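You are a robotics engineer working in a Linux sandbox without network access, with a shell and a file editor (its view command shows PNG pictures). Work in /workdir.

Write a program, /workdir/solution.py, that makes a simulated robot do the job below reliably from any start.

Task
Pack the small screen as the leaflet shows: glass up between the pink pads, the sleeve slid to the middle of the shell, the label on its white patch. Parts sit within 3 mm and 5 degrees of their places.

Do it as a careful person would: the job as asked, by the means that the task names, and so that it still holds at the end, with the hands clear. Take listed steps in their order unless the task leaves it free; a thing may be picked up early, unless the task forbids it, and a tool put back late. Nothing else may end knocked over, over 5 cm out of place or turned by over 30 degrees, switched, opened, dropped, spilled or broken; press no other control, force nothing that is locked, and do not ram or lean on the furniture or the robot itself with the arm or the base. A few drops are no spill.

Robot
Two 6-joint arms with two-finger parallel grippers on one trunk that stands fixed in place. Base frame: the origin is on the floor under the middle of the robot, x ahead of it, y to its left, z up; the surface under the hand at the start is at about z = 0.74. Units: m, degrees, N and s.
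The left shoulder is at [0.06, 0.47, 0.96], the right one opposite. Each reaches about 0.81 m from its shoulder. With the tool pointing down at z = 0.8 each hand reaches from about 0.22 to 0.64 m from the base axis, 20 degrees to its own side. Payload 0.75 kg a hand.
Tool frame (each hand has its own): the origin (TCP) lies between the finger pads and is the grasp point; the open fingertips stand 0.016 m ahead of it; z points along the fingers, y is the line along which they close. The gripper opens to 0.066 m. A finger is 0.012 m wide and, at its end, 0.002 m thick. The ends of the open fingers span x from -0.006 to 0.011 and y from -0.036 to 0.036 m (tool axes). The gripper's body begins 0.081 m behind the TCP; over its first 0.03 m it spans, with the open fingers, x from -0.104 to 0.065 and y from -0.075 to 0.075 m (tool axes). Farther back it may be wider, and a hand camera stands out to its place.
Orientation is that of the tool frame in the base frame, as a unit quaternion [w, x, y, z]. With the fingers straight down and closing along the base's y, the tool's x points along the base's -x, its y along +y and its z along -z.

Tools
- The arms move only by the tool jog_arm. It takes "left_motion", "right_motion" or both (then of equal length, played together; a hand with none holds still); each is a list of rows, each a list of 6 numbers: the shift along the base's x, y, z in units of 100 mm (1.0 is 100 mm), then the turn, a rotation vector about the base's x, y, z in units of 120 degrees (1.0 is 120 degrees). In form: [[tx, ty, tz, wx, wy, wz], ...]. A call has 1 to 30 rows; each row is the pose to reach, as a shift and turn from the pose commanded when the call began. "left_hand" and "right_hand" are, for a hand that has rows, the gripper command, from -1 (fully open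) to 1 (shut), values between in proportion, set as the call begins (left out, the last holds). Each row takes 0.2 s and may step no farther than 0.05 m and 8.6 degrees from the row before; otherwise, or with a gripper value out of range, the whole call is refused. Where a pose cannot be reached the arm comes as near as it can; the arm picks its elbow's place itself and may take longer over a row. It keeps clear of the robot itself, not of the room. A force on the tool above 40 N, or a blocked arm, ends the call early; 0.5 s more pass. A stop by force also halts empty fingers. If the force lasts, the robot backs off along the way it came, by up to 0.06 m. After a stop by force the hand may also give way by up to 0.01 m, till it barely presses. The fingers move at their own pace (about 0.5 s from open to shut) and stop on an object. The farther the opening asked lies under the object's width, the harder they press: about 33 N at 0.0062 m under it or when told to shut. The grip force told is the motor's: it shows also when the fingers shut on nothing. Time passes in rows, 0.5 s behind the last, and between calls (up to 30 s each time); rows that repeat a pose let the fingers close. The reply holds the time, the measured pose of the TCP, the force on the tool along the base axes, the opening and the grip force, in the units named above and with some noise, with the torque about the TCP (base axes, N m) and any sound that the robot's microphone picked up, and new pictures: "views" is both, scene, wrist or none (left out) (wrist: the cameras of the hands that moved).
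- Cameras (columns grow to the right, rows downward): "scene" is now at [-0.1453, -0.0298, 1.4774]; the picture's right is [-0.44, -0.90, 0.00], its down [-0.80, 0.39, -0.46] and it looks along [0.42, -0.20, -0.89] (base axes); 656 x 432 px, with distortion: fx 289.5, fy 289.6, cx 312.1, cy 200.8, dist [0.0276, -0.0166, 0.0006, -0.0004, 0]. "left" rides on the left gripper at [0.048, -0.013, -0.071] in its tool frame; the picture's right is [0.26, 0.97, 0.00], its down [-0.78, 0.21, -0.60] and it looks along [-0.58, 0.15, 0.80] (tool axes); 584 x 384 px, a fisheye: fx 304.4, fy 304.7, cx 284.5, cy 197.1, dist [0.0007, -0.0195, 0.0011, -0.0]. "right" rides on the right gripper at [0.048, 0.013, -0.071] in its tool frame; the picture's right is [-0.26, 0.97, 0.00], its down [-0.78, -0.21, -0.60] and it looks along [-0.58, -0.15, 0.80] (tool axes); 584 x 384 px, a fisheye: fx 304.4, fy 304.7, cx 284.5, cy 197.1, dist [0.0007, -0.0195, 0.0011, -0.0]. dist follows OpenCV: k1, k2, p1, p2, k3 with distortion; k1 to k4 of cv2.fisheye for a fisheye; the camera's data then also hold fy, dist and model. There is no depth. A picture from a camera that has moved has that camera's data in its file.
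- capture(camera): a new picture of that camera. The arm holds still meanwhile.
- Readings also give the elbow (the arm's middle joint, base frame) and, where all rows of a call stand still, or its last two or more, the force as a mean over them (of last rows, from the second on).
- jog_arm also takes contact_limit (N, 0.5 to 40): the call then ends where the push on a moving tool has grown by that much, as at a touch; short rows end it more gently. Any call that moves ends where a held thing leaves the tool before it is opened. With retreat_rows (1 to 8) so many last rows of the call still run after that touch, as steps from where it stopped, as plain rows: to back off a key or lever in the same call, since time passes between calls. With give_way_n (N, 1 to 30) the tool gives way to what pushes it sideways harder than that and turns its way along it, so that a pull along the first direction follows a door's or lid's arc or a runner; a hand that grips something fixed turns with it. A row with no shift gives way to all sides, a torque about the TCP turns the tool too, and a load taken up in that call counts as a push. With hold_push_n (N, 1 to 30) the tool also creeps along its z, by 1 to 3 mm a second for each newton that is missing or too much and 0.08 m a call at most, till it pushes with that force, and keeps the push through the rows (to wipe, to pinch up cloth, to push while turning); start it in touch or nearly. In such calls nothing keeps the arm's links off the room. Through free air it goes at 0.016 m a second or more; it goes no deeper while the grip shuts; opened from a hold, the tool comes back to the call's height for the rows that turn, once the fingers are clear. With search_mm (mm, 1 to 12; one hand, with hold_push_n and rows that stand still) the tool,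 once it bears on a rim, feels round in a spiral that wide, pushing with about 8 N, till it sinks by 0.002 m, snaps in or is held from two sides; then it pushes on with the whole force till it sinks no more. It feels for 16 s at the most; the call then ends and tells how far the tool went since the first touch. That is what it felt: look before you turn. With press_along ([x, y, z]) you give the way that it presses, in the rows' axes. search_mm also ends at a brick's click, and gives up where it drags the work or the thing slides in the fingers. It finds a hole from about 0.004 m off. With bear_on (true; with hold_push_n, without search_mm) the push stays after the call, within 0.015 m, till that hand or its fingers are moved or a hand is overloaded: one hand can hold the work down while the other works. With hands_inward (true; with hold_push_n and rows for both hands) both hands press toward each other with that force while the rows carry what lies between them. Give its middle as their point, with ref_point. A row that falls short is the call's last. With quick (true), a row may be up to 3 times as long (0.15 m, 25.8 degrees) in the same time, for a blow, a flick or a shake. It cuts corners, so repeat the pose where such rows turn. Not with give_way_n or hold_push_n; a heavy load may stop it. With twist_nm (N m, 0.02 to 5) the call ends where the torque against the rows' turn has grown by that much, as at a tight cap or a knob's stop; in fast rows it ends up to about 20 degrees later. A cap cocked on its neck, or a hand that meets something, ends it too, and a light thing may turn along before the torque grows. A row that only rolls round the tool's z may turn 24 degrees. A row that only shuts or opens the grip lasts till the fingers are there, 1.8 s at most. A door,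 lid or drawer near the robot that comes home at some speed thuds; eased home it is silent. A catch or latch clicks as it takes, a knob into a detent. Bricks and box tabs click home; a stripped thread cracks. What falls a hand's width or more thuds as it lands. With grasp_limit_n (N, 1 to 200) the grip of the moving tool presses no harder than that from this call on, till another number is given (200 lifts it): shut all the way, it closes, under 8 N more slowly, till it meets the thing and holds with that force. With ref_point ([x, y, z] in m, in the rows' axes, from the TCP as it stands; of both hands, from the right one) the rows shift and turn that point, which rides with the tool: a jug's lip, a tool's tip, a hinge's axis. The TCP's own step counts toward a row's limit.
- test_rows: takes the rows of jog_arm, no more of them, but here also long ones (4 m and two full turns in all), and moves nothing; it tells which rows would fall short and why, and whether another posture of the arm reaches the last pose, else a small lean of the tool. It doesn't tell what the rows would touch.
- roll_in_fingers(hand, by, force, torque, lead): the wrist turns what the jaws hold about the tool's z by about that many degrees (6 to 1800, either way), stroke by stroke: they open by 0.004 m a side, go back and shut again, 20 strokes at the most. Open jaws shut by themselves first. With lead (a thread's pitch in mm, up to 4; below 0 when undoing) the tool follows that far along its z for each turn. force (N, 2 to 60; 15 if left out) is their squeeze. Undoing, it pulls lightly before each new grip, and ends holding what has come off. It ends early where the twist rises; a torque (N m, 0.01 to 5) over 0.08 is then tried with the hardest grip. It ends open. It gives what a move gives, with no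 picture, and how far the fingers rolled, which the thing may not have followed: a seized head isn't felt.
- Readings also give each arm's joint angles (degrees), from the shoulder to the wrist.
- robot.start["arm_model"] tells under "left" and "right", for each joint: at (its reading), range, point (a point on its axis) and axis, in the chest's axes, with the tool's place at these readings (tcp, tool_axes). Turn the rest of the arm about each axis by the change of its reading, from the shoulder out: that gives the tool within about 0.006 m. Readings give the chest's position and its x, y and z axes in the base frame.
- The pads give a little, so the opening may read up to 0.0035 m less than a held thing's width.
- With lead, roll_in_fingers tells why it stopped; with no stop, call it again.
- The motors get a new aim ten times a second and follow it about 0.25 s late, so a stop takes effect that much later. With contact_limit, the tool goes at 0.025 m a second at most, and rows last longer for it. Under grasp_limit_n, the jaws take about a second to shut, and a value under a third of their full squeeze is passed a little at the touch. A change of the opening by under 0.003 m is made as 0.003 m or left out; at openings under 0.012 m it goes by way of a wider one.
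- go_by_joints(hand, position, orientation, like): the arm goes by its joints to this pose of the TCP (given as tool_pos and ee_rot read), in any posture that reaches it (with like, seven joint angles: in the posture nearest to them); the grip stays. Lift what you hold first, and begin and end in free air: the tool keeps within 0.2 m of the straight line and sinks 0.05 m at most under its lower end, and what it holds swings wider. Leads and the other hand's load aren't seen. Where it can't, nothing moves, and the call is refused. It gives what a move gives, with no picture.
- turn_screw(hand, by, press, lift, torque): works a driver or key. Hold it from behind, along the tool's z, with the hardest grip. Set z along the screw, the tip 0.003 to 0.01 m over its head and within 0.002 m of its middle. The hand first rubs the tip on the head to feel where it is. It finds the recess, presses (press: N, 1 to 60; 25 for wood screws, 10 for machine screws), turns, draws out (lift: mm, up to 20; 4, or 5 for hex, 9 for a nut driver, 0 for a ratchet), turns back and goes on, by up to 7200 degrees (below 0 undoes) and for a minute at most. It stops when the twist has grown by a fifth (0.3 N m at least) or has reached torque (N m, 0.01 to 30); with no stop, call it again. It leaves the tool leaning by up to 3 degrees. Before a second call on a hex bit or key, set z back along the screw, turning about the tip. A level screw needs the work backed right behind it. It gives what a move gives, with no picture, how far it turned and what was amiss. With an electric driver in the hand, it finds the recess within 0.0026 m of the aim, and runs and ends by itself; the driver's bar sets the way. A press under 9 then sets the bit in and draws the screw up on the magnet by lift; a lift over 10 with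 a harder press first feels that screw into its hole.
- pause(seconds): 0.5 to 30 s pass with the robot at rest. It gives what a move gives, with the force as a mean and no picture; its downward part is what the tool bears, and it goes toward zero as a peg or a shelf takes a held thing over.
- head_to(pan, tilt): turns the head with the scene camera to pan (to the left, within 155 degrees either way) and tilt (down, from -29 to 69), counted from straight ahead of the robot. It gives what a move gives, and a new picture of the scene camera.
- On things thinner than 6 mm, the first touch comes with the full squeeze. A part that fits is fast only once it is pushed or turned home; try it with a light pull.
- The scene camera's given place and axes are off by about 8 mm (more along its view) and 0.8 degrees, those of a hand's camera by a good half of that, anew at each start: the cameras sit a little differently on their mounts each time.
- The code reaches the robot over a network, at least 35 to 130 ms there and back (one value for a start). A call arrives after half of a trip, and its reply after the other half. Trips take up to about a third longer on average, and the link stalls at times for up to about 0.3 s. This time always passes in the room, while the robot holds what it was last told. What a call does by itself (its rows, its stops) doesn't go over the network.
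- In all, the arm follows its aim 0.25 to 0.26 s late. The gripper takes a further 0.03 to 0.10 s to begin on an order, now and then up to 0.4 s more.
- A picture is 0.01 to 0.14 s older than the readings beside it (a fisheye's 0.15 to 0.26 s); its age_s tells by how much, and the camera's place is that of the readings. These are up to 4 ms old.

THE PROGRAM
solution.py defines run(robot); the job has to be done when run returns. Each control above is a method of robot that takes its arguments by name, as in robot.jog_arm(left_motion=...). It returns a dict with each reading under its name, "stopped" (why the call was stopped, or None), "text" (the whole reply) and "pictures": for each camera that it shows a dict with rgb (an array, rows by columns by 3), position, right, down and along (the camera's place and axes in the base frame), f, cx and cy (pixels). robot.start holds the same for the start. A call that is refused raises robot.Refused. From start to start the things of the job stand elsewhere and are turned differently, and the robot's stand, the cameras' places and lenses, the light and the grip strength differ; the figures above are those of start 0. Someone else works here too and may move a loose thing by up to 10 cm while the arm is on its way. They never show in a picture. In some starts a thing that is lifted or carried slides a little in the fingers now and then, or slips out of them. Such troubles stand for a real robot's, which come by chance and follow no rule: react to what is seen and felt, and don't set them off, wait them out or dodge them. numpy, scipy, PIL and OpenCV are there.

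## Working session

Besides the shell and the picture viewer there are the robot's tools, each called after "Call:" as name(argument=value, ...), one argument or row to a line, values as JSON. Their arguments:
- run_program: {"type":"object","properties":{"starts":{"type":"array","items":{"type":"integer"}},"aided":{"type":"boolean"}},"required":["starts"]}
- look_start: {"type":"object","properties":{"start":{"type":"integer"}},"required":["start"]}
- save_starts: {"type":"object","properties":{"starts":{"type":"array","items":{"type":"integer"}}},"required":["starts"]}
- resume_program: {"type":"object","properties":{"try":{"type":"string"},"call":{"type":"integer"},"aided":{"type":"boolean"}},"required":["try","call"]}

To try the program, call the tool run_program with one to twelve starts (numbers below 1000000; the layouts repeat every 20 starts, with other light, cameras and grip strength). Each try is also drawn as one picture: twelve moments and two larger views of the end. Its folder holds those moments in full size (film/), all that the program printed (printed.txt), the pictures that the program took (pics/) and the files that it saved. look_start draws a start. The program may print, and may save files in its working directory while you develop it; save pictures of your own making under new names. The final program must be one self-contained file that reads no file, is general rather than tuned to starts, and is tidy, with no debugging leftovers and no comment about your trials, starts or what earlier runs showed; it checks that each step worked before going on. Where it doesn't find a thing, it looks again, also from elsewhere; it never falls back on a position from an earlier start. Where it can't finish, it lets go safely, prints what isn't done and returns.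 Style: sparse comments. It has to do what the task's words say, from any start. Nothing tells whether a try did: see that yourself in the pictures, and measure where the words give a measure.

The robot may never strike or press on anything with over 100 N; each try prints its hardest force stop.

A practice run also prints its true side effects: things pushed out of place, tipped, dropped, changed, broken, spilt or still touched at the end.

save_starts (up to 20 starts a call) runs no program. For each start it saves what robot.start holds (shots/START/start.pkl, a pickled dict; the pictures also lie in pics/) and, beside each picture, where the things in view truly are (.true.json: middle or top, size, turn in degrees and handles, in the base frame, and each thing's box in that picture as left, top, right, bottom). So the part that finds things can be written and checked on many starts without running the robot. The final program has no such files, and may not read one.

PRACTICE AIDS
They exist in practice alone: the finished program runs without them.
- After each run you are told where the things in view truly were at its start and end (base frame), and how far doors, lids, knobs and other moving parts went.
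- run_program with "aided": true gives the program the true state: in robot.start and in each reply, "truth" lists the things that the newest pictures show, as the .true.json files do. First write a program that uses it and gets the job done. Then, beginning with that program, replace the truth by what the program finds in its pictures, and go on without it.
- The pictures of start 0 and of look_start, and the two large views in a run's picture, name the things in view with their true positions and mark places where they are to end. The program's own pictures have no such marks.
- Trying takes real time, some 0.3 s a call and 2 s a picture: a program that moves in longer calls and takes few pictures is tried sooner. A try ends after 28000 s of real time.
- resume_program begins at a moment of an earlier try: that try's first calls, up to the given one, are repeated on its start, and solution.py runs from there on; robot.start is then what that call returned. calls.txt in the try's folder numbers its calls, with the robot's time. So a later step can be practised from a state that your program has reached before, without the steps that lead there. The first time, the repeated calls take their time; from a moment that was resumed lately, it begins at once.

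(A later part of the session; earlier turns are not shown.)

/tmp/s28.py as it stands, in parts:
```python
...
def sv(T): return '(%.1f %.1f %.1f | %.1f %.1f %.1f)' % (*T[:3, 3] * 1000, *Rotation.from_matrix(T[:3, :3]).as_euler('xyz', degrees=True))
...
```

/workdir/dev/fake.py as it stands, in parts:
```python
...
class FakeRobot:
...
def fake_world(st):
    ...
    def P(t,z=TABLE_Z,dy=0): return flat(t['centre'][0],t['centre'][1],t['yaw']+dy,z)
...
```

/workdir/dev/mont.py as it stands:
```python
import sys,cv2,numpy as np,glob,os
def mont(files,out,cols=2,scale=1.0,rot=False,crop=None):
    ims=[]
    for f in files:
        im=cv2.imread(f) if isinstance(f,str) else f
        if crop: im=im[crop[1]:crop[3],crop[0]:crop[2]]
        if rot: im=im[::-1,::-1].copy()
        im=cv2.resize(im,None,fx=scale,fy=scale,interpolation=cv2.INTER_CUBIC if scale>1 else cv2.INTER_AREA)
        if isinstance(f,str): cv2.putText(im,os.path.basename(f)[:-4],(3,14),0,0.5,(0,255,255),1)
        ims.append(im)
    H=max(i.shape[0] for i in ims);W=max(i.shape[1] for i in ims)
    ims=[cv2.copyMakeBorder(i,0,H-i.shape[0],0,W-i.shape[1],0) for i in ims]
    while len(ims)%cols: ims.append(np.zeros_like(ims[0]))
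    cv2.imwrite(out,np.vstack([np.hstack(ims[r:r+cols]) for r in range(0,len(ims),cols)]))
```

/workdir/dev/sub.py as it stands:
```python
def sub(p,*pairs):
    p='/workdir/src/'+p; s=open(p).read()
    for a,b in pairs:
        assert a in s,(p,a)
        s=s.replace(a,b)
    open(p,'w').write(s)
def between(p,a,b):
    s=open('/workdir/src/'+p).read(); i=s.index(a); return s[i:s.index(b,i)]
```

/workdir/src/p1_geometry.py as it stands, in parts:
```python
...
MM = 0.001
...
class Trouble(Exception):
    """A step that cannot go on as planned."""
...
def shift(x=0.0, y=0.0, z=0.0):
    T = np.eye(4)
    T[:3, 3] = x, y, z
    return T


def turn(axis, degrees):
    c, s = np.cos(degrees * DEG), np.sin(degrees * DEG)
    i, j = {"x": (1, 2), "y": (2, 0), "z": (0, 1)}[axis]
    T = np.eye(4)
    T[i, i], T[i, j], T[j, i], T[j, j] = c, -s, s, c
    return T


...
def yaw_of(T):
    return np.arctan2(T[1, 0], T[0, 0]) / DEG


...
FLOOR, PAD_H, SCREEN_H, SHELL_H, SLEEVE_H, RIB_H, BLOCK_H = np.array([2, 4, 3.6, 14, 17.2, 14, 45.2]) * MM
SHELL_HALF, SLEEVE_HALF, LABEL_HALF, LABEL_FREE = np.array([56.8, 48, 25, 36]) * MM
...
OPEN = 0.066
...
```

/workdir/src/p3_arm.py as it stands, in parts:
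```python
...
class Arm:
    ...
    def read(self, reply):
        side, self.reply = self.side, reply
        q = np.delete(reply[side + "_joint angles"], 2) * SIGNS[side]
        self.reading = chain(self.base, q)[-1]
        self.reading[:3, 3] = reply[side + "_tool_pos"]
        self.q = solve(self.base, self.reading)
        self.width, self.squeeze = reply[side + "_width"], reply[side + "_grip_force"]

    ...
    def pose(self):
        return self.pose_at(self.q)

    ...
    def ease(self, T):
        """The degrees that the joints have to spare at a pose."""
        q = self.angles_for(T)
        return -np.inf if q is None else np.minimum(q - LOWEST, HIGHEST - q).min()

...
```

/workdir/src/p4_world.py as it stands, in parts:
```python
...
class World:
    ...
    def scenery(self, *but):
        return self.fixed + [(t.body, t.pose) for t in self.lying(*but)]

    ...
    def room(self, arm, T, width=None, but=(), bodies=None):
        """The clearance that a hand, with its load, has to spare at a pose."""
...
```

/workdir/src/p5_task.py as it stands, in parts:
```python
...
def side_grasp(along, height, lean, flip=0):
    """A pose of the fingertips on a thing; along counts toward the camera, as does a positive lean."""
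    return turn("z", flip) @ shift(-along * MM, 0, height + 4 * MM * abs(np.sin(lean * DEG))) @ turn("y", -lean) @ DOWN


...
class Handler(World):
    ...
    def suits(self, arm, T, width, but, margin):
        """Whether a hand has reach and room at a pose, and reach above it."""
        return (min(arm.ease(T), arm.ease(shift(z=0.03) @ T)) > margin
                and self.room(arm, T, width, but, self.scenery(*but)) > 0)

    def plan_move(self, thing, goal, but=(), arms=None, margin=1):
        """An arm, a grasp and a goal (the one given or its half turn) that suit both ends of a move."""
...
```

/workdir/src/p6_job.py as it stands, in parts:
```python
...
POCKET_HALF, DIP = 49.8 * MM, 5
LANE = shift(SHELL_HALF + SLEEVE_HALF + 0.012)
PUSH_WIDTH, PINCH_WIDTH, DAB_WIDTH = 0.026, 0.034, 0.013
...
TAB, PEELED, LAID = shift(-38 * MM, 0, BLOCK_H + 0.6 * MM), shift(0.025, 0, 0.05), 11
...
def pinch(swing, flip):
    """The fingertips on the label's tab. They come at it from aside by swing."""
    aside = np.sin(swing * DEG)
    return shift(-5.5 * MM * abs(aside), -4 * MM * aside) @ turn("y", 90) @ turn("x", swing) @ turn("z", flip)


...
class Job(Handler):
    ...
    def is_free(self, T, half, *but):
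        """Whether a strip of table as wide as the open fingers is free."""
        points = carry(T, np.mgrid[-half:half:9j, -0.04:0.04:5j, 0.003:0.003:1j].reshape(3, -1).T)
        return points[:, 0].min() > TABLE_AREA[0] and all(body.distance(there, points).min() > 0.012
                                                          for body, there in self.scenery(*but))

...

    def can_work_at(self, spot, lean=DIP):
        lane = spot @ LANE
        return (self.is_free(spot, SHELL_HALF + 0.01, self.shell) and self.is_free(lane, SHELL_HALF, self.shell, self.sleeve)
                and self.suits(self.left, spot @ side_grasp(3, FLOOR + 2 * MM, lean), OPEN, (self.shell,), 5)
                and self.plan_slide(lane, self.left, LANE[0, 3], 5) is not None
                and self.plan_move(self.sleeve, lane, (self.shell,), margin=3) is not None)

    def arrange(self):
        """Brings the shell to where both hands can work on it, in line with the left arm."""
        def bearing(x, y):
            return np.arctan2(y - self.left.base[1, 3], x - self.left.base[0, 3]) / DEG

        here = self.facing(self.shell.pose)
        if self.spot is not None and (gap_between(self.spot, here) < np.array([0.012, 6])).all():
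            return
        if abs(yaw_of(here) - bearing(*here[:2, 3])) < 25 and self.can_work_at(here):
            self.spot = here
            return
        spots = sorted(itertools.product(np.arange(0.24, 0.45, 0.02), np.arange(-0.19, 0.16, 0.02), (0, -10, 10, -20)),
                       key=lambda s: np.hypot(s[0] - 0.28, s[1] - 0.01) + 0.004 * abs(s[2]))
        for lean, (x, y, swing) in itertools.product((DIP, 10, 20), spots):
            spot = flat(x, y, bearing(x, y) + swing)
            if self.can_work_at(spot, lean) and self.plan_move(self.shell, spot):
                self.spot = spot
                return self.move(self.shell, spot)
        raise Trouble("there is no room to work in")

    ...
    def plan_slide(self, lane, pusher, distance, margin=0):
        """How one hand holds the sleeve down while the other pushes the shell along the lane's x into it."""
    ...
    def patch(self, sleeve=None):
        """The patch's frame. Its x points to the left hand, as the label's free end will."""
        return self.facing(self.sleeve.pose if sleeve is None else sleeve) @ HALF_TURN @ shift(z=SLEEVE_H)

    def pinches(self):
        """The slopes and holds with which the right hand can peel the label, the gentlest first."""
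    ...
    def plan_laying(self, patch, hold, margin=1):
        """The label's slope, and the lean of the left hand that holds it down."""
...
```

```bash
cd /workdir; sed -n 231,460p src/p6_job.py; echo ------; cat dev/x3.py dev/l1.py dev/y2.py dev/hook.py dev/res.py dev/n.sh dev/sub.py
```

```text
        pusher.go(shift(*-0.012 * lane[:3, 0]) @ shift(z=0.002) @ pusher.pose, 0.005)
        for arm, thing in ((pusher, shell), (holder, sleeve)):
            self.loosen(thing, 2)
            arm.go(shift(z=0.03) @ arm.pose, 0.008)
            arm.open_to(OPEN)

    def overlap(self):
        """The shell's pose in the sleeve's frame, and whether it has entered."""
        lane = self.facing(self.sleeve.pose)
        T = inv(lane) @ self.facing(self.shell.pose, lane[:3, 0])
        return T, abs(T[0, 3]) < SHELL_HALF + SLEEVE_HALF - 3 * MM and abs(T[1, 3]) < 5 * MM

    def gauge(self):
        """Measures sleeve and shell anew."""
        shell, sleeve, (before, entered) = self.shell, self.sleeve, self.overlap()
        self.find(sleeve)
        if not entered:
            self.find(shell, self.left)
            return self.overlap()
        self.put(shell, self.facing(sleeve.pose) @ before, spread_of(4, 1, 0.5, 0.1, 1))
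        for yaw, arm in itertools.product((0, 60, -60), (self.right, self.left)):
            if self.view_from(arm, sleeve.pose[:3, 3], 0.09, yaw, sleeve, shell):
                return self.overlap()
        raise Trouble("the shell does not show in the sleeve")

    def line_up(self):
        """Sets the sleeve down with its mouth before the shell's end."""
        lead = 0
        for attempt in range(4):
            T = self.overlap()[0]
            gap, aside = carry(inv(T), [-SLEEVE_HALF, 0, 0])[:2] - (SHELL_HALF, 0)
            note('line', sv(T), gap * 1000, aside * 1000)
            if abs(aside) < 1.8 * MM and abs(yaw_of(T)) < 3 and 0 < gap < 0.02:
                return
            lead -= np.clip(0.7 * aside, -2 * MM, 2 * MM) * (attempt > 0)
            self.move(self.sleeve, self.facing(self.shell.pose) @ LANE @ shift(y=lead))
            self.find(self.shell, self.left)
        raise Trouble("the sleeve does not come into line")

    def slide(self):
        """Pushes the shell into the sleeve until both ends stand out alike."""
        T, entered = self.gauge()
        if not entered:
            self.arrange()
            self.line_up()
        for limit in (1.5, 1.5, 2, 2.4):
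            T, entered = self.overlap()
            note('offset', sv(T))
            if abs(T[0, 3]) < limit * MM:
                return
            self.push_home(self.left if T[0, 3] < 0 else self.right, -np.sign(T[0, 3]) * self.facing(self.sleeve.pose)[:3, 0])
            if not self.gauge()[1]:
                break
        raise Trouble("the sleeve is not at the shell's middle")

    # ------------------------------------------------------------ label

    def patch(self, sleeve=None):
        """The patch's frame. Its x points to the left hand, as the label's free end will."""
        return self.facing(self.sleeve.pose if sleeve is None else sleeve) @ HALF_TURN @ shift(z=SLEEVE_H)

    def pinches(self):
        """The slopes and holds with which the right hand can peel the label, the gentlest first."""
        arm, tab, found = self.right, self.block.pose @ TAB, []
        others = self.scenery(self.block, self.shell, self.sleeve)
        for slope, swing, flip in sorted(itertools.product(range(30, 61, 5), (0, 20, -20, 35, -35, 50, -50), (90, -90)),
                                         key=lambda p: abs(p[0] - 37) + 0.5 * abs(p[1])):
            T = turn("y", slope) @ pinch(swing, flip)
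            if all(arm.ease(there) > 3 and self.room(arm, there, PINCH_WIDTH, bodies=others) > 0
                   for there in (tab @ T, tab @ T @ shift(z=-0.04), tab @ PEELED @ T)):
                found.append((slope, pinch(swing, flip)))
        return found

    def plan_laying(self, patch, hold, margin=1):
        """The label's slope, and the lean of the left hand that holds it down."""
        but, pack = (self.shell, self.sleeve, self.label), [(SLEEVE, patch @ shift(z=-SLEEVE_H - 2 * MM))]
        for slope in range(40, 66, 5):
            touch, laid = (patch @ laying(slope, rise) @ hold for rise in (slope, LAID))
            if self.room(self.right, laid, DAB_WIDTH, but, pack) > 0 and all(
                    self.suits(self.right, T, DAB_WIDTH, but, margin) for T in (touch, laid, shift(*-0.03 * patch[:3, 0]) @ laid)):
                for lean in LEANS:
                    T = patch @ dab(17, *lean)
                    if (self.suits(self.left, T, DAB_WIDTH, but, margin)
                            and self.room(self.left, T, DAB_WIDTH, bodies=[(hand_body(13), laid)]) > 4 * MM):
                        return slope, lean
        return None

    def peel(self):
        arm, block = self.right, self.block
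        self.find(block, arm)
        ways = [(slope, hold) for slope, hold in self.pinches() if self.plan_laying(self.patch(), hold, 3)]
        if not ways:
            raise Trouble("the label is out of reach")
        slope, hold = ways[0]
        on_tab = turn("y", slope) @ hold
        note('pinch', slope, sv(hold))
        arm.open_to(PINCH_WIDTH)
        self.travel(arm, block.pose @ TAB @ on_tab @ shift(z=-0.04))
        for back in (0.015, 0):
            self.confirm(arm, block)
            arm.go(block.pose @ TAB @ on_tab @ shift(z=-back), 0.006)
        tab = block.pose @ TAB
        arm.settle(tab @ on_tab, (1.2, 1.2, 1.2), angles=(2, 2, 2))
        arm.open_to(0, 20)
        arm.held, arm.grip = self.label, inv(hold)
        arm.go(tab @ PEELED @ on_tab, 0.004)

    def see_label(self, slope):
        """Shows the label to the left camera, against the table, and measures how it stands in the fingers."""
        left, right, patch = self.left, self.right, self.patch()
        for x, y in ((0, 0.065), (0, -0.065), (0.12, 0), (0.06, 0.08), (0.06, -0.08)):
            there = patch @ shift(x, y, 0.012) @ laying(slope, slope)
            if right.ease(there @ inv(right.grip)) < 0 or self.room(right, there @ inv(right.grip), bodies=self.scenery()) < 5 * MM:
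                continue
            self.park(left)
            self.travel(right, there @ inv(right.grip), 0.025)
            T = self.viewpoint(left, carry(there, [LABEL_FREE / 2, 0, 0]), 0.06, yaw_of(patch) + 180)
            if T is None:
                continue
            self.travel(left, T)
            self.look(left)
            view = self.last_view
            right.read(self.robot.pause(seconds=0.5))
            self.aim(view, left, self.label)
            guess = slide_search(view, LABEL, inv(view.pose) @ right.pose @ right.grip, 8 * MM, 6)
            for loose in (1, 10):
                fit = Fit(view, LABEL, guess, spread_of(4, 4, 0.05 * loose, 0.3 * loose, 5), (9, 7, 5, 3, 2, 2))
                note('label q %.2f n %d' % (fit.quality, fit.count), sv(inv(right.grip) @ inv(right.pose) @ view.pose @ fit.T))
                if fit.good:
                    right.grip, self.lettering = inv(right.pose) @ view.pose @ fit.T, view.flatten(fit.T, (6, 35), (-12, 12))
                    return True
        return False

    def tab_shows(self):
        self.find(self.block, self.right)
        tab = np.mgrid[-12:-2:6j, -10:10:9j, 0:0:1j].reshape(3, -1).T * MM
        return self.last_view.share("bright", carry(self.expect(self.right, self.block)[0] @ TAB, tab))[0] > 0.4

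    def laying_plan(self):
        plan = self.plan_laying(self.patch(), inv(self.right.grip), -2)
        if plan is None:
            raise Trouble("the label cannot be brought to its patch")
        return plan

    def bring_label(self):
        """Peels the label and sets its free end on the patch."""
        left, right, sleeve = self.left, self.right, self.sleeve
        self.find(sleeve, left)
        if not right.held:
            self.peel()
        slope, lean = self.laying_plan()
        note('lay', slope, lean)

        def over(height):
            return shift(z=height * MM) @ self.patch() @ laying(slope, slope) @ inv(right.grip)

        self.park(left)
        self.travel(right, over(14), 0.025)
        self.confirm(right, sleeve)
        if not self.see_label(slope) and self.tab_shows():
            right.held = None
            raise Trouble("the label is still on its block")
        self.travel(left, shift(z=0.045) @ self.patch() @ dab(40, *lean))
        self.travel(right, over(12), 0.025)
        self.confirm(left, sleeve)
        right.go(over(4.5), 0.005)
        for height in (4, 2, 0, -2):
            right.settle(over(height), (0.7, 0.7, 1), carry(right.grip, [LABEL_FREE, 0, 0]), self.patch()[:3, :3], (1.5, 1.5, 1.5))
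            note('end', sv(inv(self.patch()) @ right.pose @ right.grip @ shift(LABEL_FREE))); left.picture(); right.picture()

    def press_label(self, arm, along, lean):
        goal = self.patch() @ dab(along, *lean)
        arm.go(shift(z=0.005) @ goal, 0.008)
        arm.press(goal[2, 3], 0.003)
        note('dab', sv(inv(self.patch()) @ arm.pose @ inv(dab(0, *lean))), arm.reply[arm.side + '_ft_force'])

    def leave_label(self):
        """Lowers the label about its stuck end. The left hand holds it there while the right one comes unstuck."""
        left, right, patch = self.left, self.right, self.patch()
        slope, lean = self.laying_plan()
        height = (right.pose @ right.grip - patch)[2, 3]
        rises = np.linspace(np.arcsin(np.clip(height / LABEL_FREE, 0, 1)) / DEG, LAID, 9)
        right.follow([right.angles_for(patch @ laying(slope, rise) @ inv(right.grip)) for rise in [*rises[1:], LAID]])
        note('laid', sv(inv(patch @ laying(slope, LAID)) @ right.pose @ right.grip))
        left.open_to(DAB_WIDTH)
        self.press_label(left, 17, lean); left.picture()
        right.open_to(DAB_WIDTH)
        right.go(shift(*-0.03 * patch[:3, 0]) @ shift(z=0.003) @ right.pose, 0.003); left.picture()
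        right.held = None
        for arm in (right, left):
            arm.go(shift(z=0.03) @ arm.pose, 0.008)

    def label_offset(self, arm):
        """How far (mm, degrees) the label's lettering lies from its place; None if it is not on the patch."""
        T = inv(self.last_view.pose) @ self.patch() @ shift(LABEL_HALF - LABEL_FREE)
        scores = np.array([cv2.matchTemplate(self.last_view.flatten(T @ shift(0.02) @ turn("z", yaw), (-22, 23), (-20, 20)),
                                             self.lettering, cv2.TM_CCOEFF_NORMED) for yaw in range(-10, 11)])
        yaw, x, y = np.unravel_index(scores.argmax(), scores.shape)
        there = shift(0.02) @ turn("z", yaw - 10) @ shift((x / 2 - 28) * MM, (y / 2 - 8) * MM)
        there = shift(LABEL_HALF - LABEL_FREE) @ there @ shift(LABEL_FREE - LABEL_HALF)
        print('label %.2f' % scores.max(), sv(there))

    def smooth(self):
        """Presses the label on, from its free end to its tab."""
        self.find(self.sleeve, self.left)
        stations, both = (21, 11, 1, -10, -21), (self.shell, self.sleeve)
        for arm, lean in itertools.product(self.arms, ((0, 0), (0, 180), *LEANS)):
            if all(self.suits(arm, self.patch() @ dab(x, *lean), DAB_WIDTH, both, 1) for x in stations):
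                break
        else:
            raise Trouble("no hand can press the label on")
        self.park(self.other(arm))
        self.hover(arm, self.sleeve, self.patch()[:3, 0], shift(z=SLEEVE_H) @ dab(stations[0], *lean), DAB_WIDTH)
        for along in stations:
            self.press_label(arm, along, lean)
            arm.go(shift(z=0.006) @ arm.pose, 0.008)
        arm.go(shift(z=0.03) @ arm.pose, 0.008)

    def attempt(self, step, *args):
        """Does a step, and begins it anew when it goes wrong."""
        for tries_left in range(5, -1, -1):
            try:
                self.clear_hands()
                return step(*args)
            except Trouble as trouble:
                note('TROUBLE', trouble)
                if not tries_left:
                    raise
------


def run(robot):
    w=Job(robot)
    w.get_ready()
    for p in w.parts: w.attempt(w.load,p)
    w.slide()


def run(robot):
    w=Job(robot); w.get_ready()
    w.attempt(w.slide)
    w.peel(); w.lay(); w.smooth()
    w.right.open_to(OPEN); w.view_from(w.right,w.sleeve.pose[:3,3]+[0,0,0.017],0.04,yaw_of(w.patch()),w.sleeve)
def labelling(w):
    for s in (w.bring_label,w.leave_label,w.smooth): w.attempt(s)
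    w.clear_hands()
    for a,y in ((w.right,0),(w.left,180)):
        w.view_from(a,w.patch()[:3,3],0.03,yaw_of(w.patch())+y,w.sleeve); w.label_offset(a)
def run(robot):
    labelling(restore(robot))


import pickle, time, traceback, os
LOG = []; FITS = []; REPLAY = globals().get('REPLAY')
class Rec:
    def __init__(s, r):
        s.r = r; s.start = r.start; s.Refused = r.Refused; s.n = globals().get("CALL0", 0); LOG.append(('start', {}, r.start))
    def __getattr__(s, n):
        def f(**k):
            o = getattr(s.r, n)(**k); s.n += 1; LOG.append((n, k, o)); return o
        return f
def note(*a):
    with open('notes.txt', 'a') as f: print('[%d]' % REC.n, *a, file=f)
def sv(T): return '(%.1f %.1f %.1f | %.1f %.1f %.1f)' % (*T[:3, 3] * 1000, *Rotation.from_matrix(T[:3, :3]).as_euler('xyz', degrees=True))
_fit = Fit.__init__
def _fit2(s, view, body, guess, *a, **k):
    _fit(s, view, body, guess, *a, **k)
    if hasattr(s, 'pixels'): FITS.append((REC.n, s.pixels, s.hits, s.good))
    World.lastfit = s
Fit.__init__ = _fit2
_absorb = World.absorb
def _absorb2(s, arm, thing, fit, *a, **k):
    before = thing.pose; cam = arm.pose @ arm.camera; m = cam @ fit.T @ from_twist(fit.rest)
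    ok = _absorb(s, arm, thing, fit, *a, **k)
    LOG.append(('fit', dict(side=arm.side, name=thing.name, T=fit.T, n=REC.n, ok=ok, q=arm.q, cam=arm.camera, width=arm.width, pose=thing.pose), None))
    note('   ', arm.side[0], thing.name.ljust(10), 'q %.2f n %3d d %3.0f chi %5.1f' % (fit.quality, fit.count, norm(fit.T[:3, 3]) * 1000, s.surprise), 'inn', sv(inv(before) @ m), sv(thing.pose) if ok else 'REJECTED')
    return ok
World.absorb = _absorb2
_tl = World.track_load
def _tl2(s, view, holder):
    g = holder.grip; ok = _tl(s, view, holder); f = World.lastfit
    note('    load', holder.held.name, 'q %.2f n %d' % (f.quality, f.count), 'inn', sv(inv(g) @ holder.grip), 'grip', sv(inv(holder.grip)) if ok else 'FAILED')
    return ok
World.track_load = _tl2
_settle = Arm.settle
def _settle2(s, goal, *a, **k):
    n = REC.n; ok = _settle(s, goal, *a, **k)
    note('    settle', s.side[0], REC.n - n, 'off', sv(inv(goal) @ s.pose))
    return ok
Arm.settle = _settle2
_sink = Arm.sink_to
def _sink2(s, h):
    n = REC.n; p = s.pose; _sink(s, h)
    note('    sink', s.side[0], REC.n - n, 'off %.1f' % ((s.pose[2, 3] - h) * 1000), 'moved', sv(inv(p) @ s.pose))
Arm.sink_to = _sink2
_open = Arm.open_to
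def _open2(s, width, *a, **k):
    p = s.pose; _open(s, width, *a, **k)
    note('    open', s.side[0], '%.1f -> %.1f f %.1f' % (width * 1000, s.width * 1000, s.squeeze), 'moved', (s.pose - p)[:3, 3] * 1000)
Arm.open_to = _open2
_look = World.look
def _look2(s, arm, *wanted):
    ok = _look(s, arm, *wanted)
    cam = arm.pose @ arm.camera
    LOG.append(('dev', dict(kind='look', n=REC.n, side=arm.side, width=arm.width, cam=cam, tip=arm.pose, wanted=[t.name for t in wanted], poses={t.name: t.pose for t in s.lying()}), None))
    note('look', arm.side, [t.name for t in wanted], 'ok' if ok else 'MISSING q %.2f n %d' % (World.lastfit.quality, World.lastfit.count), sv(arm.pose), 'dq', arm.errors[:6], 'z %.1f' % (arm.errors[6] * 1000))
    return ok
World.look = _look2
_run = run
def run(robot):
    global REC
    np.set_printoptions(precision=2, suppress=True, linewidth=170)
    REC = Rec(robot)
    try: _run(REC)
    except Exception: note(traceback.format_exc()); print(traceback.format_exc()[-700:])
    finally: pickle.dump(LOG, open('log.pkl', 'wb')); pickle.dump(FITS, open('fits.pkl', 'wb'))
_refine = World.refine
def _refine2(s, arm, thing):
    ok = _refine(s, arm, thing)
    if not ok: note('    refine failed q %.2f n %d' % (World.lastfit.quality, World.lastfit.count))
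    return ok
World.refine = _refine2
def snapshot(w):
    arms={a.side:{k:(v.name if k=='held' and v else v) for k,v in vars(a).items() if k not in('robot','reply')} for a in w.arms}
    things=[{k:v for k,v in vars(t).items() if k not in('kind','body')} for t in w.things.values()]
    rest={k:v for k,v in vars(w).items() if isinstance(v,(np.ndarray,float,int,bool,np.floating)) or v is None}
    return pickle.dumps(dict(arms=arms,things=things,rest=rest,fixed=[T for b,T in w.fixed],parts=[list(w.things.values()).index(p) for p in w.parts]))
SNAPS={}
_look3=World.look
def _look4(s,arm,*wanted):
    ok=_look3(s,arm,*wanted); SNAPS[REC.n]=snapshot(s); return ok
World.look=_look4
_run3=run
def run(robot):
    try: _run3(robot)
    finally: pickle.dump(SNAPS,open('snaps.pkl','wb'))
# res.py RUN CALL codefile : builds solution.py that goes on from the world state at that call (a look)
import sys,pickle,base64,zlib,glob,os,subprocess
d=glob.glob('/workdir/runs/'+sys.argv[1])[0]; call=int(sys.argv[2])
if os.path.exists(d+'/snaps.pkl'):
    S=pickle.load(open(d+'/snaps.pkl','rb')); assert call in S,sorted(S); blob=S[call]
else:
    from replay import *
    G,loc=replay(sys.argv[1],call+1); h=open('/workdir/dev/hook.py').read(); exec(h[h.index('def snapshot'):h.index('SNAPS={}')],G); blob=G['snapshot'](loc['run']['w'])
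open('/workdir/dev/xr.py','w').write('''

import base64,zlib,pickle
CALL0=%d
STATE=pickle.loads(zlib.decompress(base64.b64decode(%r)))
def restore(robot):
    def init(s,robot,side): vars(s).update(STATE['arms'][side]); s.robot=robot
    Arm.__init__=init; w=Job(robot); T=list(w.things.values())
    for t,d in zip(T,STATE['things']): vars(t).update(d)
    vars(w).update(STATE['rest']); w.last_view=None; w.parts=[T[i] for i in STATE['parts']]
    w.fixed=list(zip((TRUNK,LEAFLET),STATE['fixed'])); w.shell.body=shell_body(w.level)
    for a in w.arms:
        if a.held: a.held=[t for t in T if t.name==a.held][0]
    return w
'''%(call,base64.b64encode(zlib.compress(blob)))+open('/workdir/dev/'+sys.argv[3]).read())
print(subprocess.run('./build.sh dev/xr.py dev/hook.py',shell=True,cwd='/workdir',capture_output=True,text=True).stdout)
#!/bin/bash
# n.sh run a b : notes between calls a and b, compact
awk -v a=${2:-0} -v b=${3:-99999} '{n=substr($1,2)+0; if ($1 ~ /^\[/) p=(n>=a && n<=b); if (p) print}' /workdir/runs/$1/notes.txt | grep -vE '^\[[0-9]*\] look.* ok | rest  |open . 66' | sed -E 's/ +/ /g; s/ dq .*//' | cut -c1-135
def sub(p,*pairs):
    p='/workdir/src/'+p; s=open(p).read()
    for a,b in pairs:
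        assert a in s,(p,a)
        s=s.replace(a,b)
    open(p,'w').write(s)
def between(p,a,b):
    s=open('/workdir/src/'+p).read(); i=s.index(a); return s[i:s.index(b,i)]
```

View /workdir/start0/pics/000_scene.png

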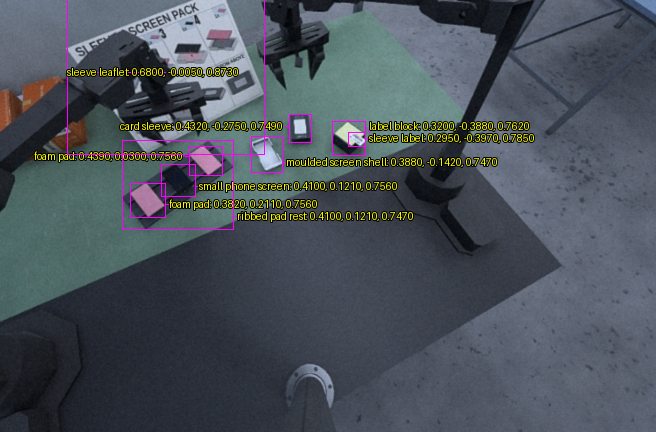

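```bash
cd /workdir; cat dev/r5.py; cat dev/fake.py; cat dev/ov.py; cat dev/show.py; dev/n.sh 034_start10 | tail -70
```

```text
from fake import *
import fake
fake.World=Job
def note(*a): pass
for st in map(int,sys.argv[1:]) if sys.argv[1:] else range(20):
    w=fake_world(st); w.find=lambda *a:None
    w.move=lambda t,g: None
    t=time.time()
    try: w.arrange()
    except Trouble as e: print(st,e); continue
    g=w.spot; lane=g@LANE
    for p in w.parts: p.pose=None
    out=[]
    for slope,hold in w.pinches():
        sw=round(np.arcsin(-hold[1,2])/DEG); f=-hold[2,1]
        r=w.plan_laying(w.patch(lane),hold)
        out.append('%d/%d%s:%s'%(slope,sw,'+-'[int(f<0)],'%d,%d%s'%(r[0],r[1][0],'f'*(r[1][1]>0)) if r else 'no'))
    ok=[o for o in out if 'no' not in o]
    print(st,lane[:2,3].round(2),round(yaw_of(g)),out[0],'|',' '.join(ok[:5]),'%.1fs'%(time.time()-t))
from lib import *
class FakeRobot:
    def __init__(s,st): s.start=pickle.load(open(f'/workdir/shots/{st}/start.pkl','rb'))
    def go_by_joints(s,**k): return s.start
def all_truth(st):
    import re
    T={}
    for t in truth(st): T.setdefault(t['name'],[]).append(t)
    return T
def fake_world(st):
    w=World(FakeRobot(st)); T=all_truth(st); th=w.things
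    def P(t,z=TABLE_Z,dy=0): return flat(t['centre'][0],t['centre'][1],t['yaw']+dy,z)
    th['shell'].pose=P(T['moulded screen shell'][0]); th['sleeve'].pose=P(T['card sleeve'][0]); th['block'].pose=P(T['label block'][0],dy=90)
    s=T['small phone screen'][0]; th['screen'].pose=P(s,0.754); th['rest'].pose=P(s)
    th['first pad'].pose=th['screen'].pose@shift(y=-0.095); th['second pad'].pose=th['screen'].pose@shift(y=0.095)
    if 'sleeve leaflet' in T: w.fixed.append((LEAFLET,P(T['sleeve leaflet'][0],dy=90)@shift(-0.0965)))
    for a in w.arms: a.q=a.angles_for(w.parking(a))
    return w
# ov.py RUN : label pictures between first 'end' note and first 'dab'
import sys,re,subprocess
t=open(f'/workdir/runs/{sys.argv[1]}/notes.txt').read()
e=[int(n) for n in re.findall(r'\[(\d+)\] end',t)]; lab=[int(n) for n in re.findall(r'\[(\d+)\] label q',t)]; d=[int(n) for n in re.findall(r'\[(\d+)\] dab',t)]
last=[int(n) for n in re.findall(r'\[(\d+)\] look',t)][-2:]
ns=[lab[-1]-1,e[0]+1,e[1]+1,e[2]+1,e[3]+1,e[0]+2,e[1]+2,e[2]+2,e[3]+2,d[0]+1,d[0]+4]+last
subprocess.run(['python','show.py',sys.argv[1],*map(str,ns),'raw','s=1.05','c=5','crop=170,130,430,360'])
# show.py run n1 n2 ... [s=scale] [c=cols] [crop=x0,y0,x1,y1] [raw]
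import sys,pickle,cv2,numpy as np,glob
from mont import mont
run=glob.glob('/workdir/runs/'+sys.argv[1])[0]; o=dict(a.split('=') for a in sys.argv[2:] if '=' in a)
L=[l for l in pickle.load(open(run+'/log.pkl','rb')) if l[0] not in('dev','fit')]; import re; _m=re.search(r'^CALL0=(\d+)',open(run+'/solution.py').read(),re.M); L=[('x',{},{})]*(int(_m[1]) if _m else 0)+L; F=pickle.load(open(run+'/fits.pkl','rb'))
s=float(o.get('s',0.8)); ims=[]; have=[i for i,l in enumerate(L) if i and l[2].get('pictures')]
ns=[]
for a in sys.argv[2:]:
    if a.isdigit(): ns.append(min(have,key=lambda i:abs(i-int(a))))
    elif '-' in a and '=' not in a: x,y=map(int,a.split('-')); ns+=[i for i in have if x<=i<=y]
for n in ns:
  for cam,p in L[n][2]['pictures'].items():
    im=cv2.resize(np.asarray(p['rgb'])[...,::-1],None,fx=s,fy=s,interpolation=cv2.INTER_CUBIC if s>1 else cv2.INTER_AREA)
    if 'g' in o: im=(255*(im/255.)**float(o['g'])).astype(np.uint8)
    if 'raw' not in sys.argv:
        for k,px,hit,good in F:
            if k==n:
                for u,h in zip(px,hit): cv2.circle(im,tuple(((u+.5)*s-.5).round().astype(int).tolist()),1,((0,255,0) if good else (255,200,0)) if h else (0,0,255),-1)
    if cam!='scene': im=im[::-1,::-1].copy()
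    if 'crop' in o: c=[int(int(v)*s) for v in o['crop'].split(',')]; im=im[c[1]:c[3],c[0]:c[2]].copy()
    cv2.putText(im,f'{n} {cam}',(3,14),0,0.5,(0,255,255),1); ims.append(im)
mont(ims,'/workdir/v/'+o.get('o','a')+'.png',int(o.get('c',3))); print(ns)
[571] l shell q 0.96 n 47 d 215 chi 1.2 inn (-0.2 -0.5 0.5 | 0.8 0.8 0.6) (352.1 -128.0 740.8 | 0.0 -0.0 -64.2)
[571] l sleeve q 1.00 n 144 d 217 chi 3.4 inn (0.1 0.6 -0.9 | 0.2 -0.6 -0.3) (351.8 -128.2 740.0 | 0.0 -0.0 -64.1)
[575] r block q 0.85 n 239 d 207 chi 2.6 inn (-0.2 0.4 1.1 | 0.4 0.0 0.0) (433.9 -372.9 740.0 | 0.0 -0.0 -25.0)
[575] pinch 35 (0.0 0.0 0.0 | 90.0 0.0 90.0)
[576] open r 34.0 -> 34.0 f 0.1 moved [ 0.56 0.56 -0.03]
[580] r block q 0.74 n 172 d 187 chi 3.0 inn (-0.5 -1.7 -0.2 | -0.5 0.1 -0.3) (433.9 -372.8 740.0 | -0.0 -0.0 -25.1)
[582] r block q 0.80 n 166 d 163 chi 1.0 inn (-0.0 -0.1 0.3 | -0.2 -0.0 -0.1) (433.8 -372.8 740.0 | -0.0 -0.0 -25.1)
[585] settle r 2 off (0.7 -0.8 0.9 | 0.1 0.6 0.2)
[587] open r 0.0 -> 0.0 f 18.4 moved [ 1.51 -0.37 1.88]
[589] lay 40 (30, 0)
[593] r sleeve q 1.00 n 57 d 136 chi 2.2 inn (0.3 1.3 -0.3 | 0.2 0.1 0.1) (351.9 -128.1 740.0 | 0.0 -0.0 -64.2)
[598] l sleeve q 1.00 n 115 d 215 chi 2.4 inn (0.3 0.4 -1.0 | 0.7 0.1 0.0) (351.9 -128.1 739.9 | 0.0 -0.0 -64.2)
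[599] label q 1.00 n 178 (-0.1 -2.2 0.0 | -0.1 -0.0 -0.9)
[602] l sleeve q 1.00 n 116 d 166 chi 3.2 inn (0.6 0.5 0.1 | 0.6 0.3 0.2) (351.9 -128.0 740.0 | 0.0 -0.0 -64.1)
[603] settle r 0 off (-0.2 -0.1 -0.4 | 0.0 0.0 -0.4)
[603] end (24.6 -0.2 4.2 | -0.4 40.0 0.0)
[611] settle r 6 off (-0.1 0.3 -0.3 | 0.5 0.7 -0.5)
[611] end (24.8 0.4 2.2 | 0.1 40.5 0.9)
[625] settle r 12 off (-0.0 0.3 0.2 | 0.6 0.4 -0.2)
[625] end (25.1 0.2 -0.2 | 0.2 40.6 0.6)
[631] settle r 4 off (-0.8 0.2 0.0 | 0.9 0.5 -0.1)
[631] end (24.8 -0.4 -2.3 | 0.3 40.9 0.7)
[634] laid (-0.1 -1.5 -1.1 | -0.2 0.3 0.1)
[635] open l 13.0 -> 13.3 f 0.0 moved [-0.61 0.65 -0.11]
[637] dab (19.3 -0.4 1.3 | 0.3 -0.7 0.1) [-1.7, 2.7, 3.9]
[639] open r 13.0 -> 12.6 f 0.0 moved [0.89 0.91 0.66]
[648] l shell q 0.98 n 46 d 214 chi 1.3 inn (0.4 0.8 0.4 | 0.6 0.1 -0.0) (352.2 -127.8 741.0 | 0.0 -0.0 -64.3)
[648] l sleeve q 0.94 n 141 d 216 chi 6.2 inn (1.0 0.9 -1.3 | 0.8 0.0 0.2) (352.0 -128.1 739.9 | 0.0 -0.0 -64.1)
[650] l sleeve q 0.93 n 148 d 158 chi 8.9 inn (1.4 1.3 -0.2 | 0.4 0.3 0.3) (352.1 -128.3 739.9 | 0.0 -0.0 -64.0)
[651] open l 13.0 -> 13.0 f 0.0 moved [ 0.59 0.68 -0.11]
[653] dab (22.8 0.1 0.7 | -0.1 -1.0 -0.1) [-2.7, 4.8, 2.0]
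[656] dab (12.7 0.2 0.5 | 0.0 -0.7 0.2) [-1.9, 3.6, 2.6]
[659] dab (4.2 0.5 0.7 | 0.1 -0.9 -0.2) [-1.6, 5.0, 3.4]
[662] dab (-7.8 -0.3 0.7 | -0.0 -0.9 0.1) [-3.3, 5.5, 3.1]
[665] dab (-18.0 -0.6 0.7 | -0.1 -0.7 0.1) [-0.4, 3.9, 4.5]
[673] r shell q 1.00 n 34 d 140 chi 12.8 inn (-2.5 1.6 0.2 | 0.0 0.1 0.1) (352.1 -127.2 741.1 | 0.0 -0.0 -64.3)
[673] r sleeve q 1.00 n 153 d 141 chi 7.6 inn (0.5 0.6 -0.6 | 0.1 -0.1 0.1) (352.2 -127.6 739.9 | 0.0 -0.0 -64.0)
[678] l sleeve q 1.00 n 150 d 140 chi 28.5 inn (-2.3 0.8 -0.6 | 0.2 -0.0 0.1) (352.2 -127.5 739.9 | 0.0 0.0 -64.0)
```

```bash
cd /workdir/dev; python show.py 034_start10 593 598 602 604 s=1.1 c=2
```

```text
[593, 598, 602, 604]
```

View /workdir/v/a.png

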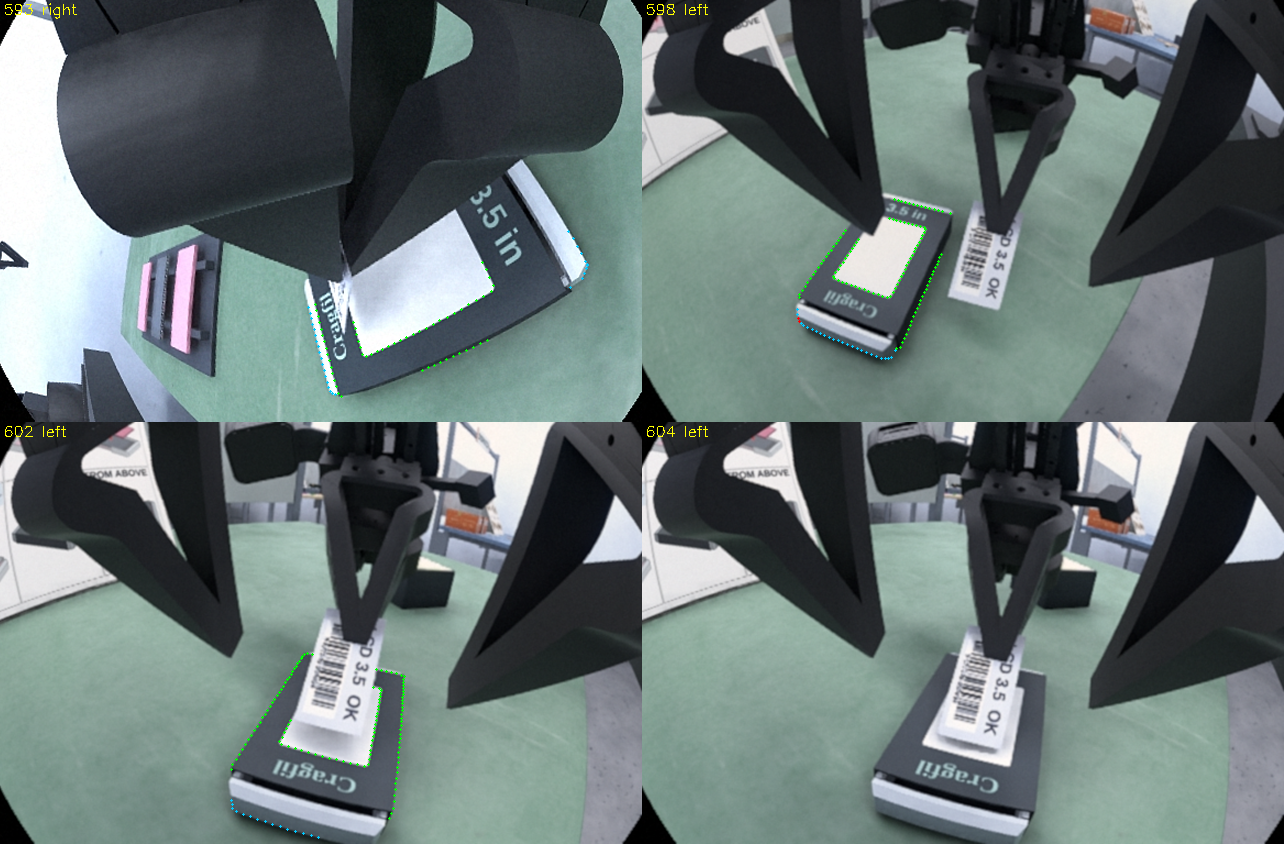

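```bash
cd /workdir/dev; cat lib.py | head -30; python r5.py
```

```text
import glob,pickle,json,sys,time
for _f in sorted(glob.glob('/workdir/src/p*.py')): exec(compile(open(_f).read(),_f,'exec'))
from mont import mont
np.set_printoptions(precision=2,suppress=True,linewidth=170)
def truth(st):
    T={}
    for c in ['scene','left','right']:
        for t in json.load(open(f'/workdir/shots/{st}/pics/000_{c}.true.json'))['things']: T[(t['name'],tuple(t['centre']))]=t
    return list(T.values())
def draw(v,f,scale=2,half=110):
    im=cv2.resize(np.clip(v.image,0,255).astype(np.uint8)[...,::-1],None,fx=scale,fy=scale,interpolation=cv2.INTER_CUBIC)
    for u,ok in zip(f.pixels,f.hits):
        cv2.circle(im,tuple(((u+.5)*scale-.5).round().astype(int).tolist()),1,(0,255,0) if ok else (0,0,255),-1)
    c=(f.pixels.mean(0)*scale).astype(int); im=cv2.copyMakeBorder(im,600,600,600,600,0); h=int(half*scale)
    return im[c[1]+600-h:c[1]+600+h,c[0]+600-h:c[0]+600+h]
def scenes(st):
    L=pickle.load(open(f'/workdir/runs/{"010" if st<10 else "011"}_start{st}/log.pkl','rb'))
    return [l[2]['pictures']['scene'] for l in L if l[0]=='head_to']
0 [ 0.35 -0.09] -62 60/-20-:40,30 | 60/-20-:40,30 55/-35-:45,30 55/-35+:40,30 60/-35-:45,30 0.2s
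1 [ 0.26 -0.15] -88 35/20-:no | 35/-50+:50,30f 40/-50+:50,30f 50/-35-:45,30f 50/-35+:40,20f 45/-50+:50,30f 0.5s
2 [ 0.35 -0.09] -62 35/-20-:40,30 | 35/-20-:40,30 35/-20+:40,30 40/-20-:40,30 40/-20+:40,30 30/-20-:40,30 0.3s
3 [ 0.35 -0.09] -62 35/20-:40,30 | 35/20-:40,30 35/20+:40,30 40/20-:40,30 40/20+:40,30 30/20-:40,30 0.3s
4 [ 0.36 -0.07] -61 60/0+:40,30 | 60/0+:40,30 60/20+:40,30 0.2s
5 [ 0.35 -0.09] -62 35/20+:40,30 | 35/20+:40,30 40/20-:40,30 40/20+:40,30 45/20-:40,30 45/20+:40,30 0.3s
6 [ 0.35 -0.18] -66 60/-35-:no |  0.1s
7 [ 0.31 -0.08] -73 35/-20-:40,20f | 35/-20-:40,20f 35/-20+:40,20f 40/-20-:40,20f 40/-20+:40,20f 30/-20-:40,20f 0.4s
8 [ 0.31 -0.1 ] -74 45/0+:40,20f | 45/0+:40,20f 35/20-:40,20f 35/20+:45,30f 40/20-:40,20f 40/20+:45,30f 0.4s
9 [ 0.34 -0.1 ] -72 50/0-:50,30f | 50/0-:50,30f 50/0+:40,20f 55/0-:50,30f 55/0+:40,20f 50/20-:50,30f 0.7s
10 [ 0.35 -0.14] -64 35/0-:40,30 | 35/0-:40,30 35/0+:40,30 40/0-:40,30 40/0+:40,30 30/0-:40,30 0.3s
11 [ 0.26 -0.23] -91 35/35+:no |  0.7s
12 [ 0.35 -0.14] -64 35/0-:40,30 | 35/0-:40,30 35/0+:40,30 40/0-:40,30 40/0+:40,30 30/0-:40,30 0.3s
13 [ 0.35 -0.14] -64 35/20+:40,30 | 35/20+:40,30 40/20-:40,30 40/20+:40,30 50/0-:45,40 50/0+:40,30 0.3s
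14 [ 0.45 -0.09] -64 45/0-:no | 45/0+:55,40 50/0+:55,40 60/0+:55,40 0.5s
15 [ 0.35 -0.18] -66 40/20-:40,40 | 40/20-:40,40 40/20+:40,40 45/20-:40,40 45/20+:40,40 45/-20-:40,40 0.3s
16 [ 0.27 -0.11] -87 45/0+:no | 50/0-:40,20f 55/0-:40,20f 0.4s
17 [ 0.35 -0.09] -62 35/35+:no | 50/20-:40,30 50/20+:40,30 60/0+:40,30 55/20-:40,30 55/20+:40,30 0.2s
18 [ 0.35 -0.09] -62 35/-20-:no | 45/-20+:40,30 50/-20+:40,30 60/20+:40,30 0.5s
19 [ 0.27 -0.11] -87 40/-20-:40,20f | 40/-20-:40,20f 40/-20+:40,20f 45/-20-:40,20f 45/-20+:40,20f 50/-20-:40,20f 0.3s
```

```bash
cd /workdir; cat > /tmp/e.py <<'EOF'
exec(open('/workdir/dev/sub.py').read())
F='p6_job.py'
sub(F,
(between(F,'    def can_work_at','    def arrange'),'''    def can_work_at(self, spot, pinches, lean=DIP):
        lane, shell, sleeve = spot @ LANE, self.shell, self.sleeve
        return (self.is_free(spot, SHELL_HALF + 0.01, shell) and self.is_free(lane, SHELL_HALF, shell, sleeve)
                and self.suits(self.left, spot @ side_grasp(3, FLOOR + 2 * MM, lean), OPEN, (shell,), 5)
                and self.plan_slide(lane, self.left, LANE[0, 3], 5) and self.plan_move(sleeve, lane, (shell,), margin=3)
                and self.plan_peeling(self.patch(lane), pinches, 5))

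'''),
('''        if abs(yaw_of(here) - bearing(*here[:2, 3])) < 25 and self.can_work_at(here):''','''        pinches = self.pinches(4) or self.pinches(0)
        if abs(yaw_of(here) - bearing(*here[:2, 3])) < 25 and self.can_work_at(here, pinches):'''),
('self.can_work_at(spot, lean)','self.can_work_at(spot, pinches, lean)'),
(between(F,'    def pinches','    def plan_laying'),'''    def pinches(self, margin):
        """The slopes, swings and flips with which the right hand can peel the label, the gentlest first."""
        arm, tab, others = self.right, self.block.pose @ TAB, self.scenery(self.block, self.shell, self.sleeve)

        def works(slope, swing, flip):
            T = turn("y", slope) @ pinch(swing, flip)
            return all(arm.ease(there) > margin and self.room(arm, there, PINCH_WIDTH, bodies=others) > 0
                       for there in (tab @ T, tab @ T @ shift(z=-0.04), tab @ PEELED @ T))

        ways = itertools.product(range(30, 61, 5), (0, 20, -20, 35, -35, 50, -50), (90, -90))
        return sorted((way for way in ways if works(*way)), key=lambda way: abs(way[0] - 37) + 0.5 * abs(way[1]))

    def plan_peeling(self, patch, pinches, margin):
        """The first of the pinches with which the label can also be laid."""
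        can_lay = functools.lru_cache(None)(lambda *hold: self.plan_laying(patch, pinch(*hold), margin))
        return next((way for way in pinches if can_lay(*way[1:])), None)

'''),
(between(F,'        ways = [(slope, hold) for slope, hold in self.pinches()','        on_tab = turn'),'''        way = self.plan_peeling(self.patch(), self.pinches(3), 3) or self.plan_peeling(self.patch(), self.pinches(0), 0)
        if way is None:
            raise Trouble("the label is out of reach")
        slope, hold = way[0], pinch(*way[1:])
'''),
("note('pinch', slope, sv(hold))","note('pinch', way)"),
)
EOF
python /tmp/e.py; cat > dev/r5.py <<'EOF'
from fake import *
import fake
fake.World=Job
def note(*a): pass
for st in map(int,sys.argv[1:]) if sys.argv[1:] else range(20):
    w=fake_world(st); w.find=lambda *a:None
    w.move=lambda t,g: None
    t=time.time(); P=w.pinches(4)
    try: w.arrange()
    except Trouble as e: print(st,e,P,w.pinches(0),'%.1fs'%(time.time()-t)); continue
    g=w.spot; lane=g@LANE
    way=w.plan_peeling(w.patch(lane),w.pinches(3),3)
    print(st,g[:2,3].round(2),round(yaw_of(g)),'block',w.block.pose[:2,3].round(2),round(yaw_of(w.block.pose)),P[:1],way,w.plan_laying(w.patch(lane),pinch(*way[1:])),'%.1fs'%(time.time()-t))
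EOF
cd dev; python r5.py
```

```text
0 [0.3  0.01] -62 block [ 0.32 -0.39] 20 [(60, -20, 90)] (60, -20, 90) (40, (30, 0)) 0.2s
1 [ 0.26 -0.03] -88 block [ 0.46 -0.36] -2 [(35, 20, 90)] (50, -35, 90) (45, (30, 180)) 0.6s
2 [0.3  0.01] -62 block [ 0.44 -0.42] 11 [(35, -20, 90)] (35, -20, 90) (40, (30, 0)) 0.3s
3 [0.3  0.01] -62 block [ 0.59 -0.33] 8 [(35, 20, 90)] (35, 20, 90) (40, (30, 0)) 0.2s
4 [0.3  0.03] -61 block [ 0.34 -0.38] -10 [(60, 0, -90)] (60, 0, -90) (40, (30, 0)) 0.2s
5 [0.3  0.01] -62 block [ 0.42 -0.41] 7 [(40, 20, 90)] (35, 20, -90) (40, (30, 0)) 0.3s
6 [ 0.28 -0.07] -78 block [ 0.33 -0.39] 1 [(60, -35, 90)] (60, -35, 90) (45, (30, 180)) 0.3s
7 [0.28 0.03] -73 block [ 0.48 -0.22] 38 [(35, -20, 90)] (35, -20, 90) (40, (20, 180)) 0.3s
8 [0.28 0.01] -74 block [ 0.47 -0.28] 5 [(45, 0, -90)] (45, 0, -90) (40, (20, 180)) 0.4s
9 [0.3  0.01] -72 block [ 0.36 -0.33] -11 [(50, 0, 90)] (50, 0, 90) (50, (30, 180)) 0.7s
10 [ 0.3  -0.03] -64 block [ 0.44 -0.38] -25 [(35, 0, 90)] (35, 0, 90) (40, (30, 0)) 0.2s
11 there is no room to work in [(35, 35, -90), (40, 35, -90), (50, 20, 90), (50, 20, -90), (45, 35, 90), (45, 35, -90), (35, 50, 90), (35, 50, -90), (40, 50, 90), (40, 50, -90), (55, 20, 90), (55, 20, -90), (50, 35, 90), (50, 35, -90), (45, 50, 90), (45, 50, -90), (60, 20, -90), (60, -20, 90), (55, 35, 90), (55, 35, -90), (50, 50, 90), (50, 50, -90), (60, 35, -90), (60, -35, 90), (55, 50, 90), (55, 50, -90), (60, 50, -90)] [(35, 35, -90), (40, 35, -90), (50, 20, 90), (50, 20, -90), (45, 35, 90), (45, 35, -90), (35, 50, 90), (35, 50, -90), (40, 50, 90), (40, 50, -90), (55, 20, 90), (55, 20, -90), (50, 35, 90), (50, 35, -90), (45, 50, 90), (45, 50, -90), (60, 20, -90), (60, -20, 90), (55, 35, 90), (55, 35, -90), (50, 50, 90), (50, 50, -90), (60, 35, -90), (60, -35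, 90), (55, 50, 90), (55, 50, -90), (60, 50, -90)] 0.9s
12 [ 0.3  -0.03] -64 block [ 0.55 -0.32] -34 [(35, 0, 90)] (35, 0, 90) (40, (30, 0)) 0.2s
13 [ 0.3  -0.03] -64 block [ 0.37 -0.42] -18 [(35, 20, -90)] (35, 20, -90) (40, (30, 0)) 0.3s
14 [0.4  0.01] -74 block [ 0.52 -0.25] 8 [(45, 0, 90)] (45, 0, 90) (55, (40, 0)) 0.4s
15 [ 0.3  -0.07] -66 block [ 0.48 -0.39] 8 [(40, 20, 90)] (40, 20, 90) (40, (40, 0)) 0.3s
16 [0.26 0.01] -87 block [ 0.37 -0.4 ] -21 [(45, 0, -90)] (50, 0, 90) (40, (20, 180)) 0.4s
17 [0.3  0.01] -62 block [ 0.37 -0.41] -5 [(35, 35, -90)] (50, 20, 90) (40, (30, 0)) 0.3s
18 [0.3  0.01] -62 block [ 0.34 -0.32] 37 [(35, -20, 90)] (45, -20, -90) (40, (30, 0)) 0.3s
19 [0.26 0.01] -87 block [ 0.48 -0.48] 1 [(40, -20, 90)] (40, -20, 90) (40, (20, 180)) 0.4s
```

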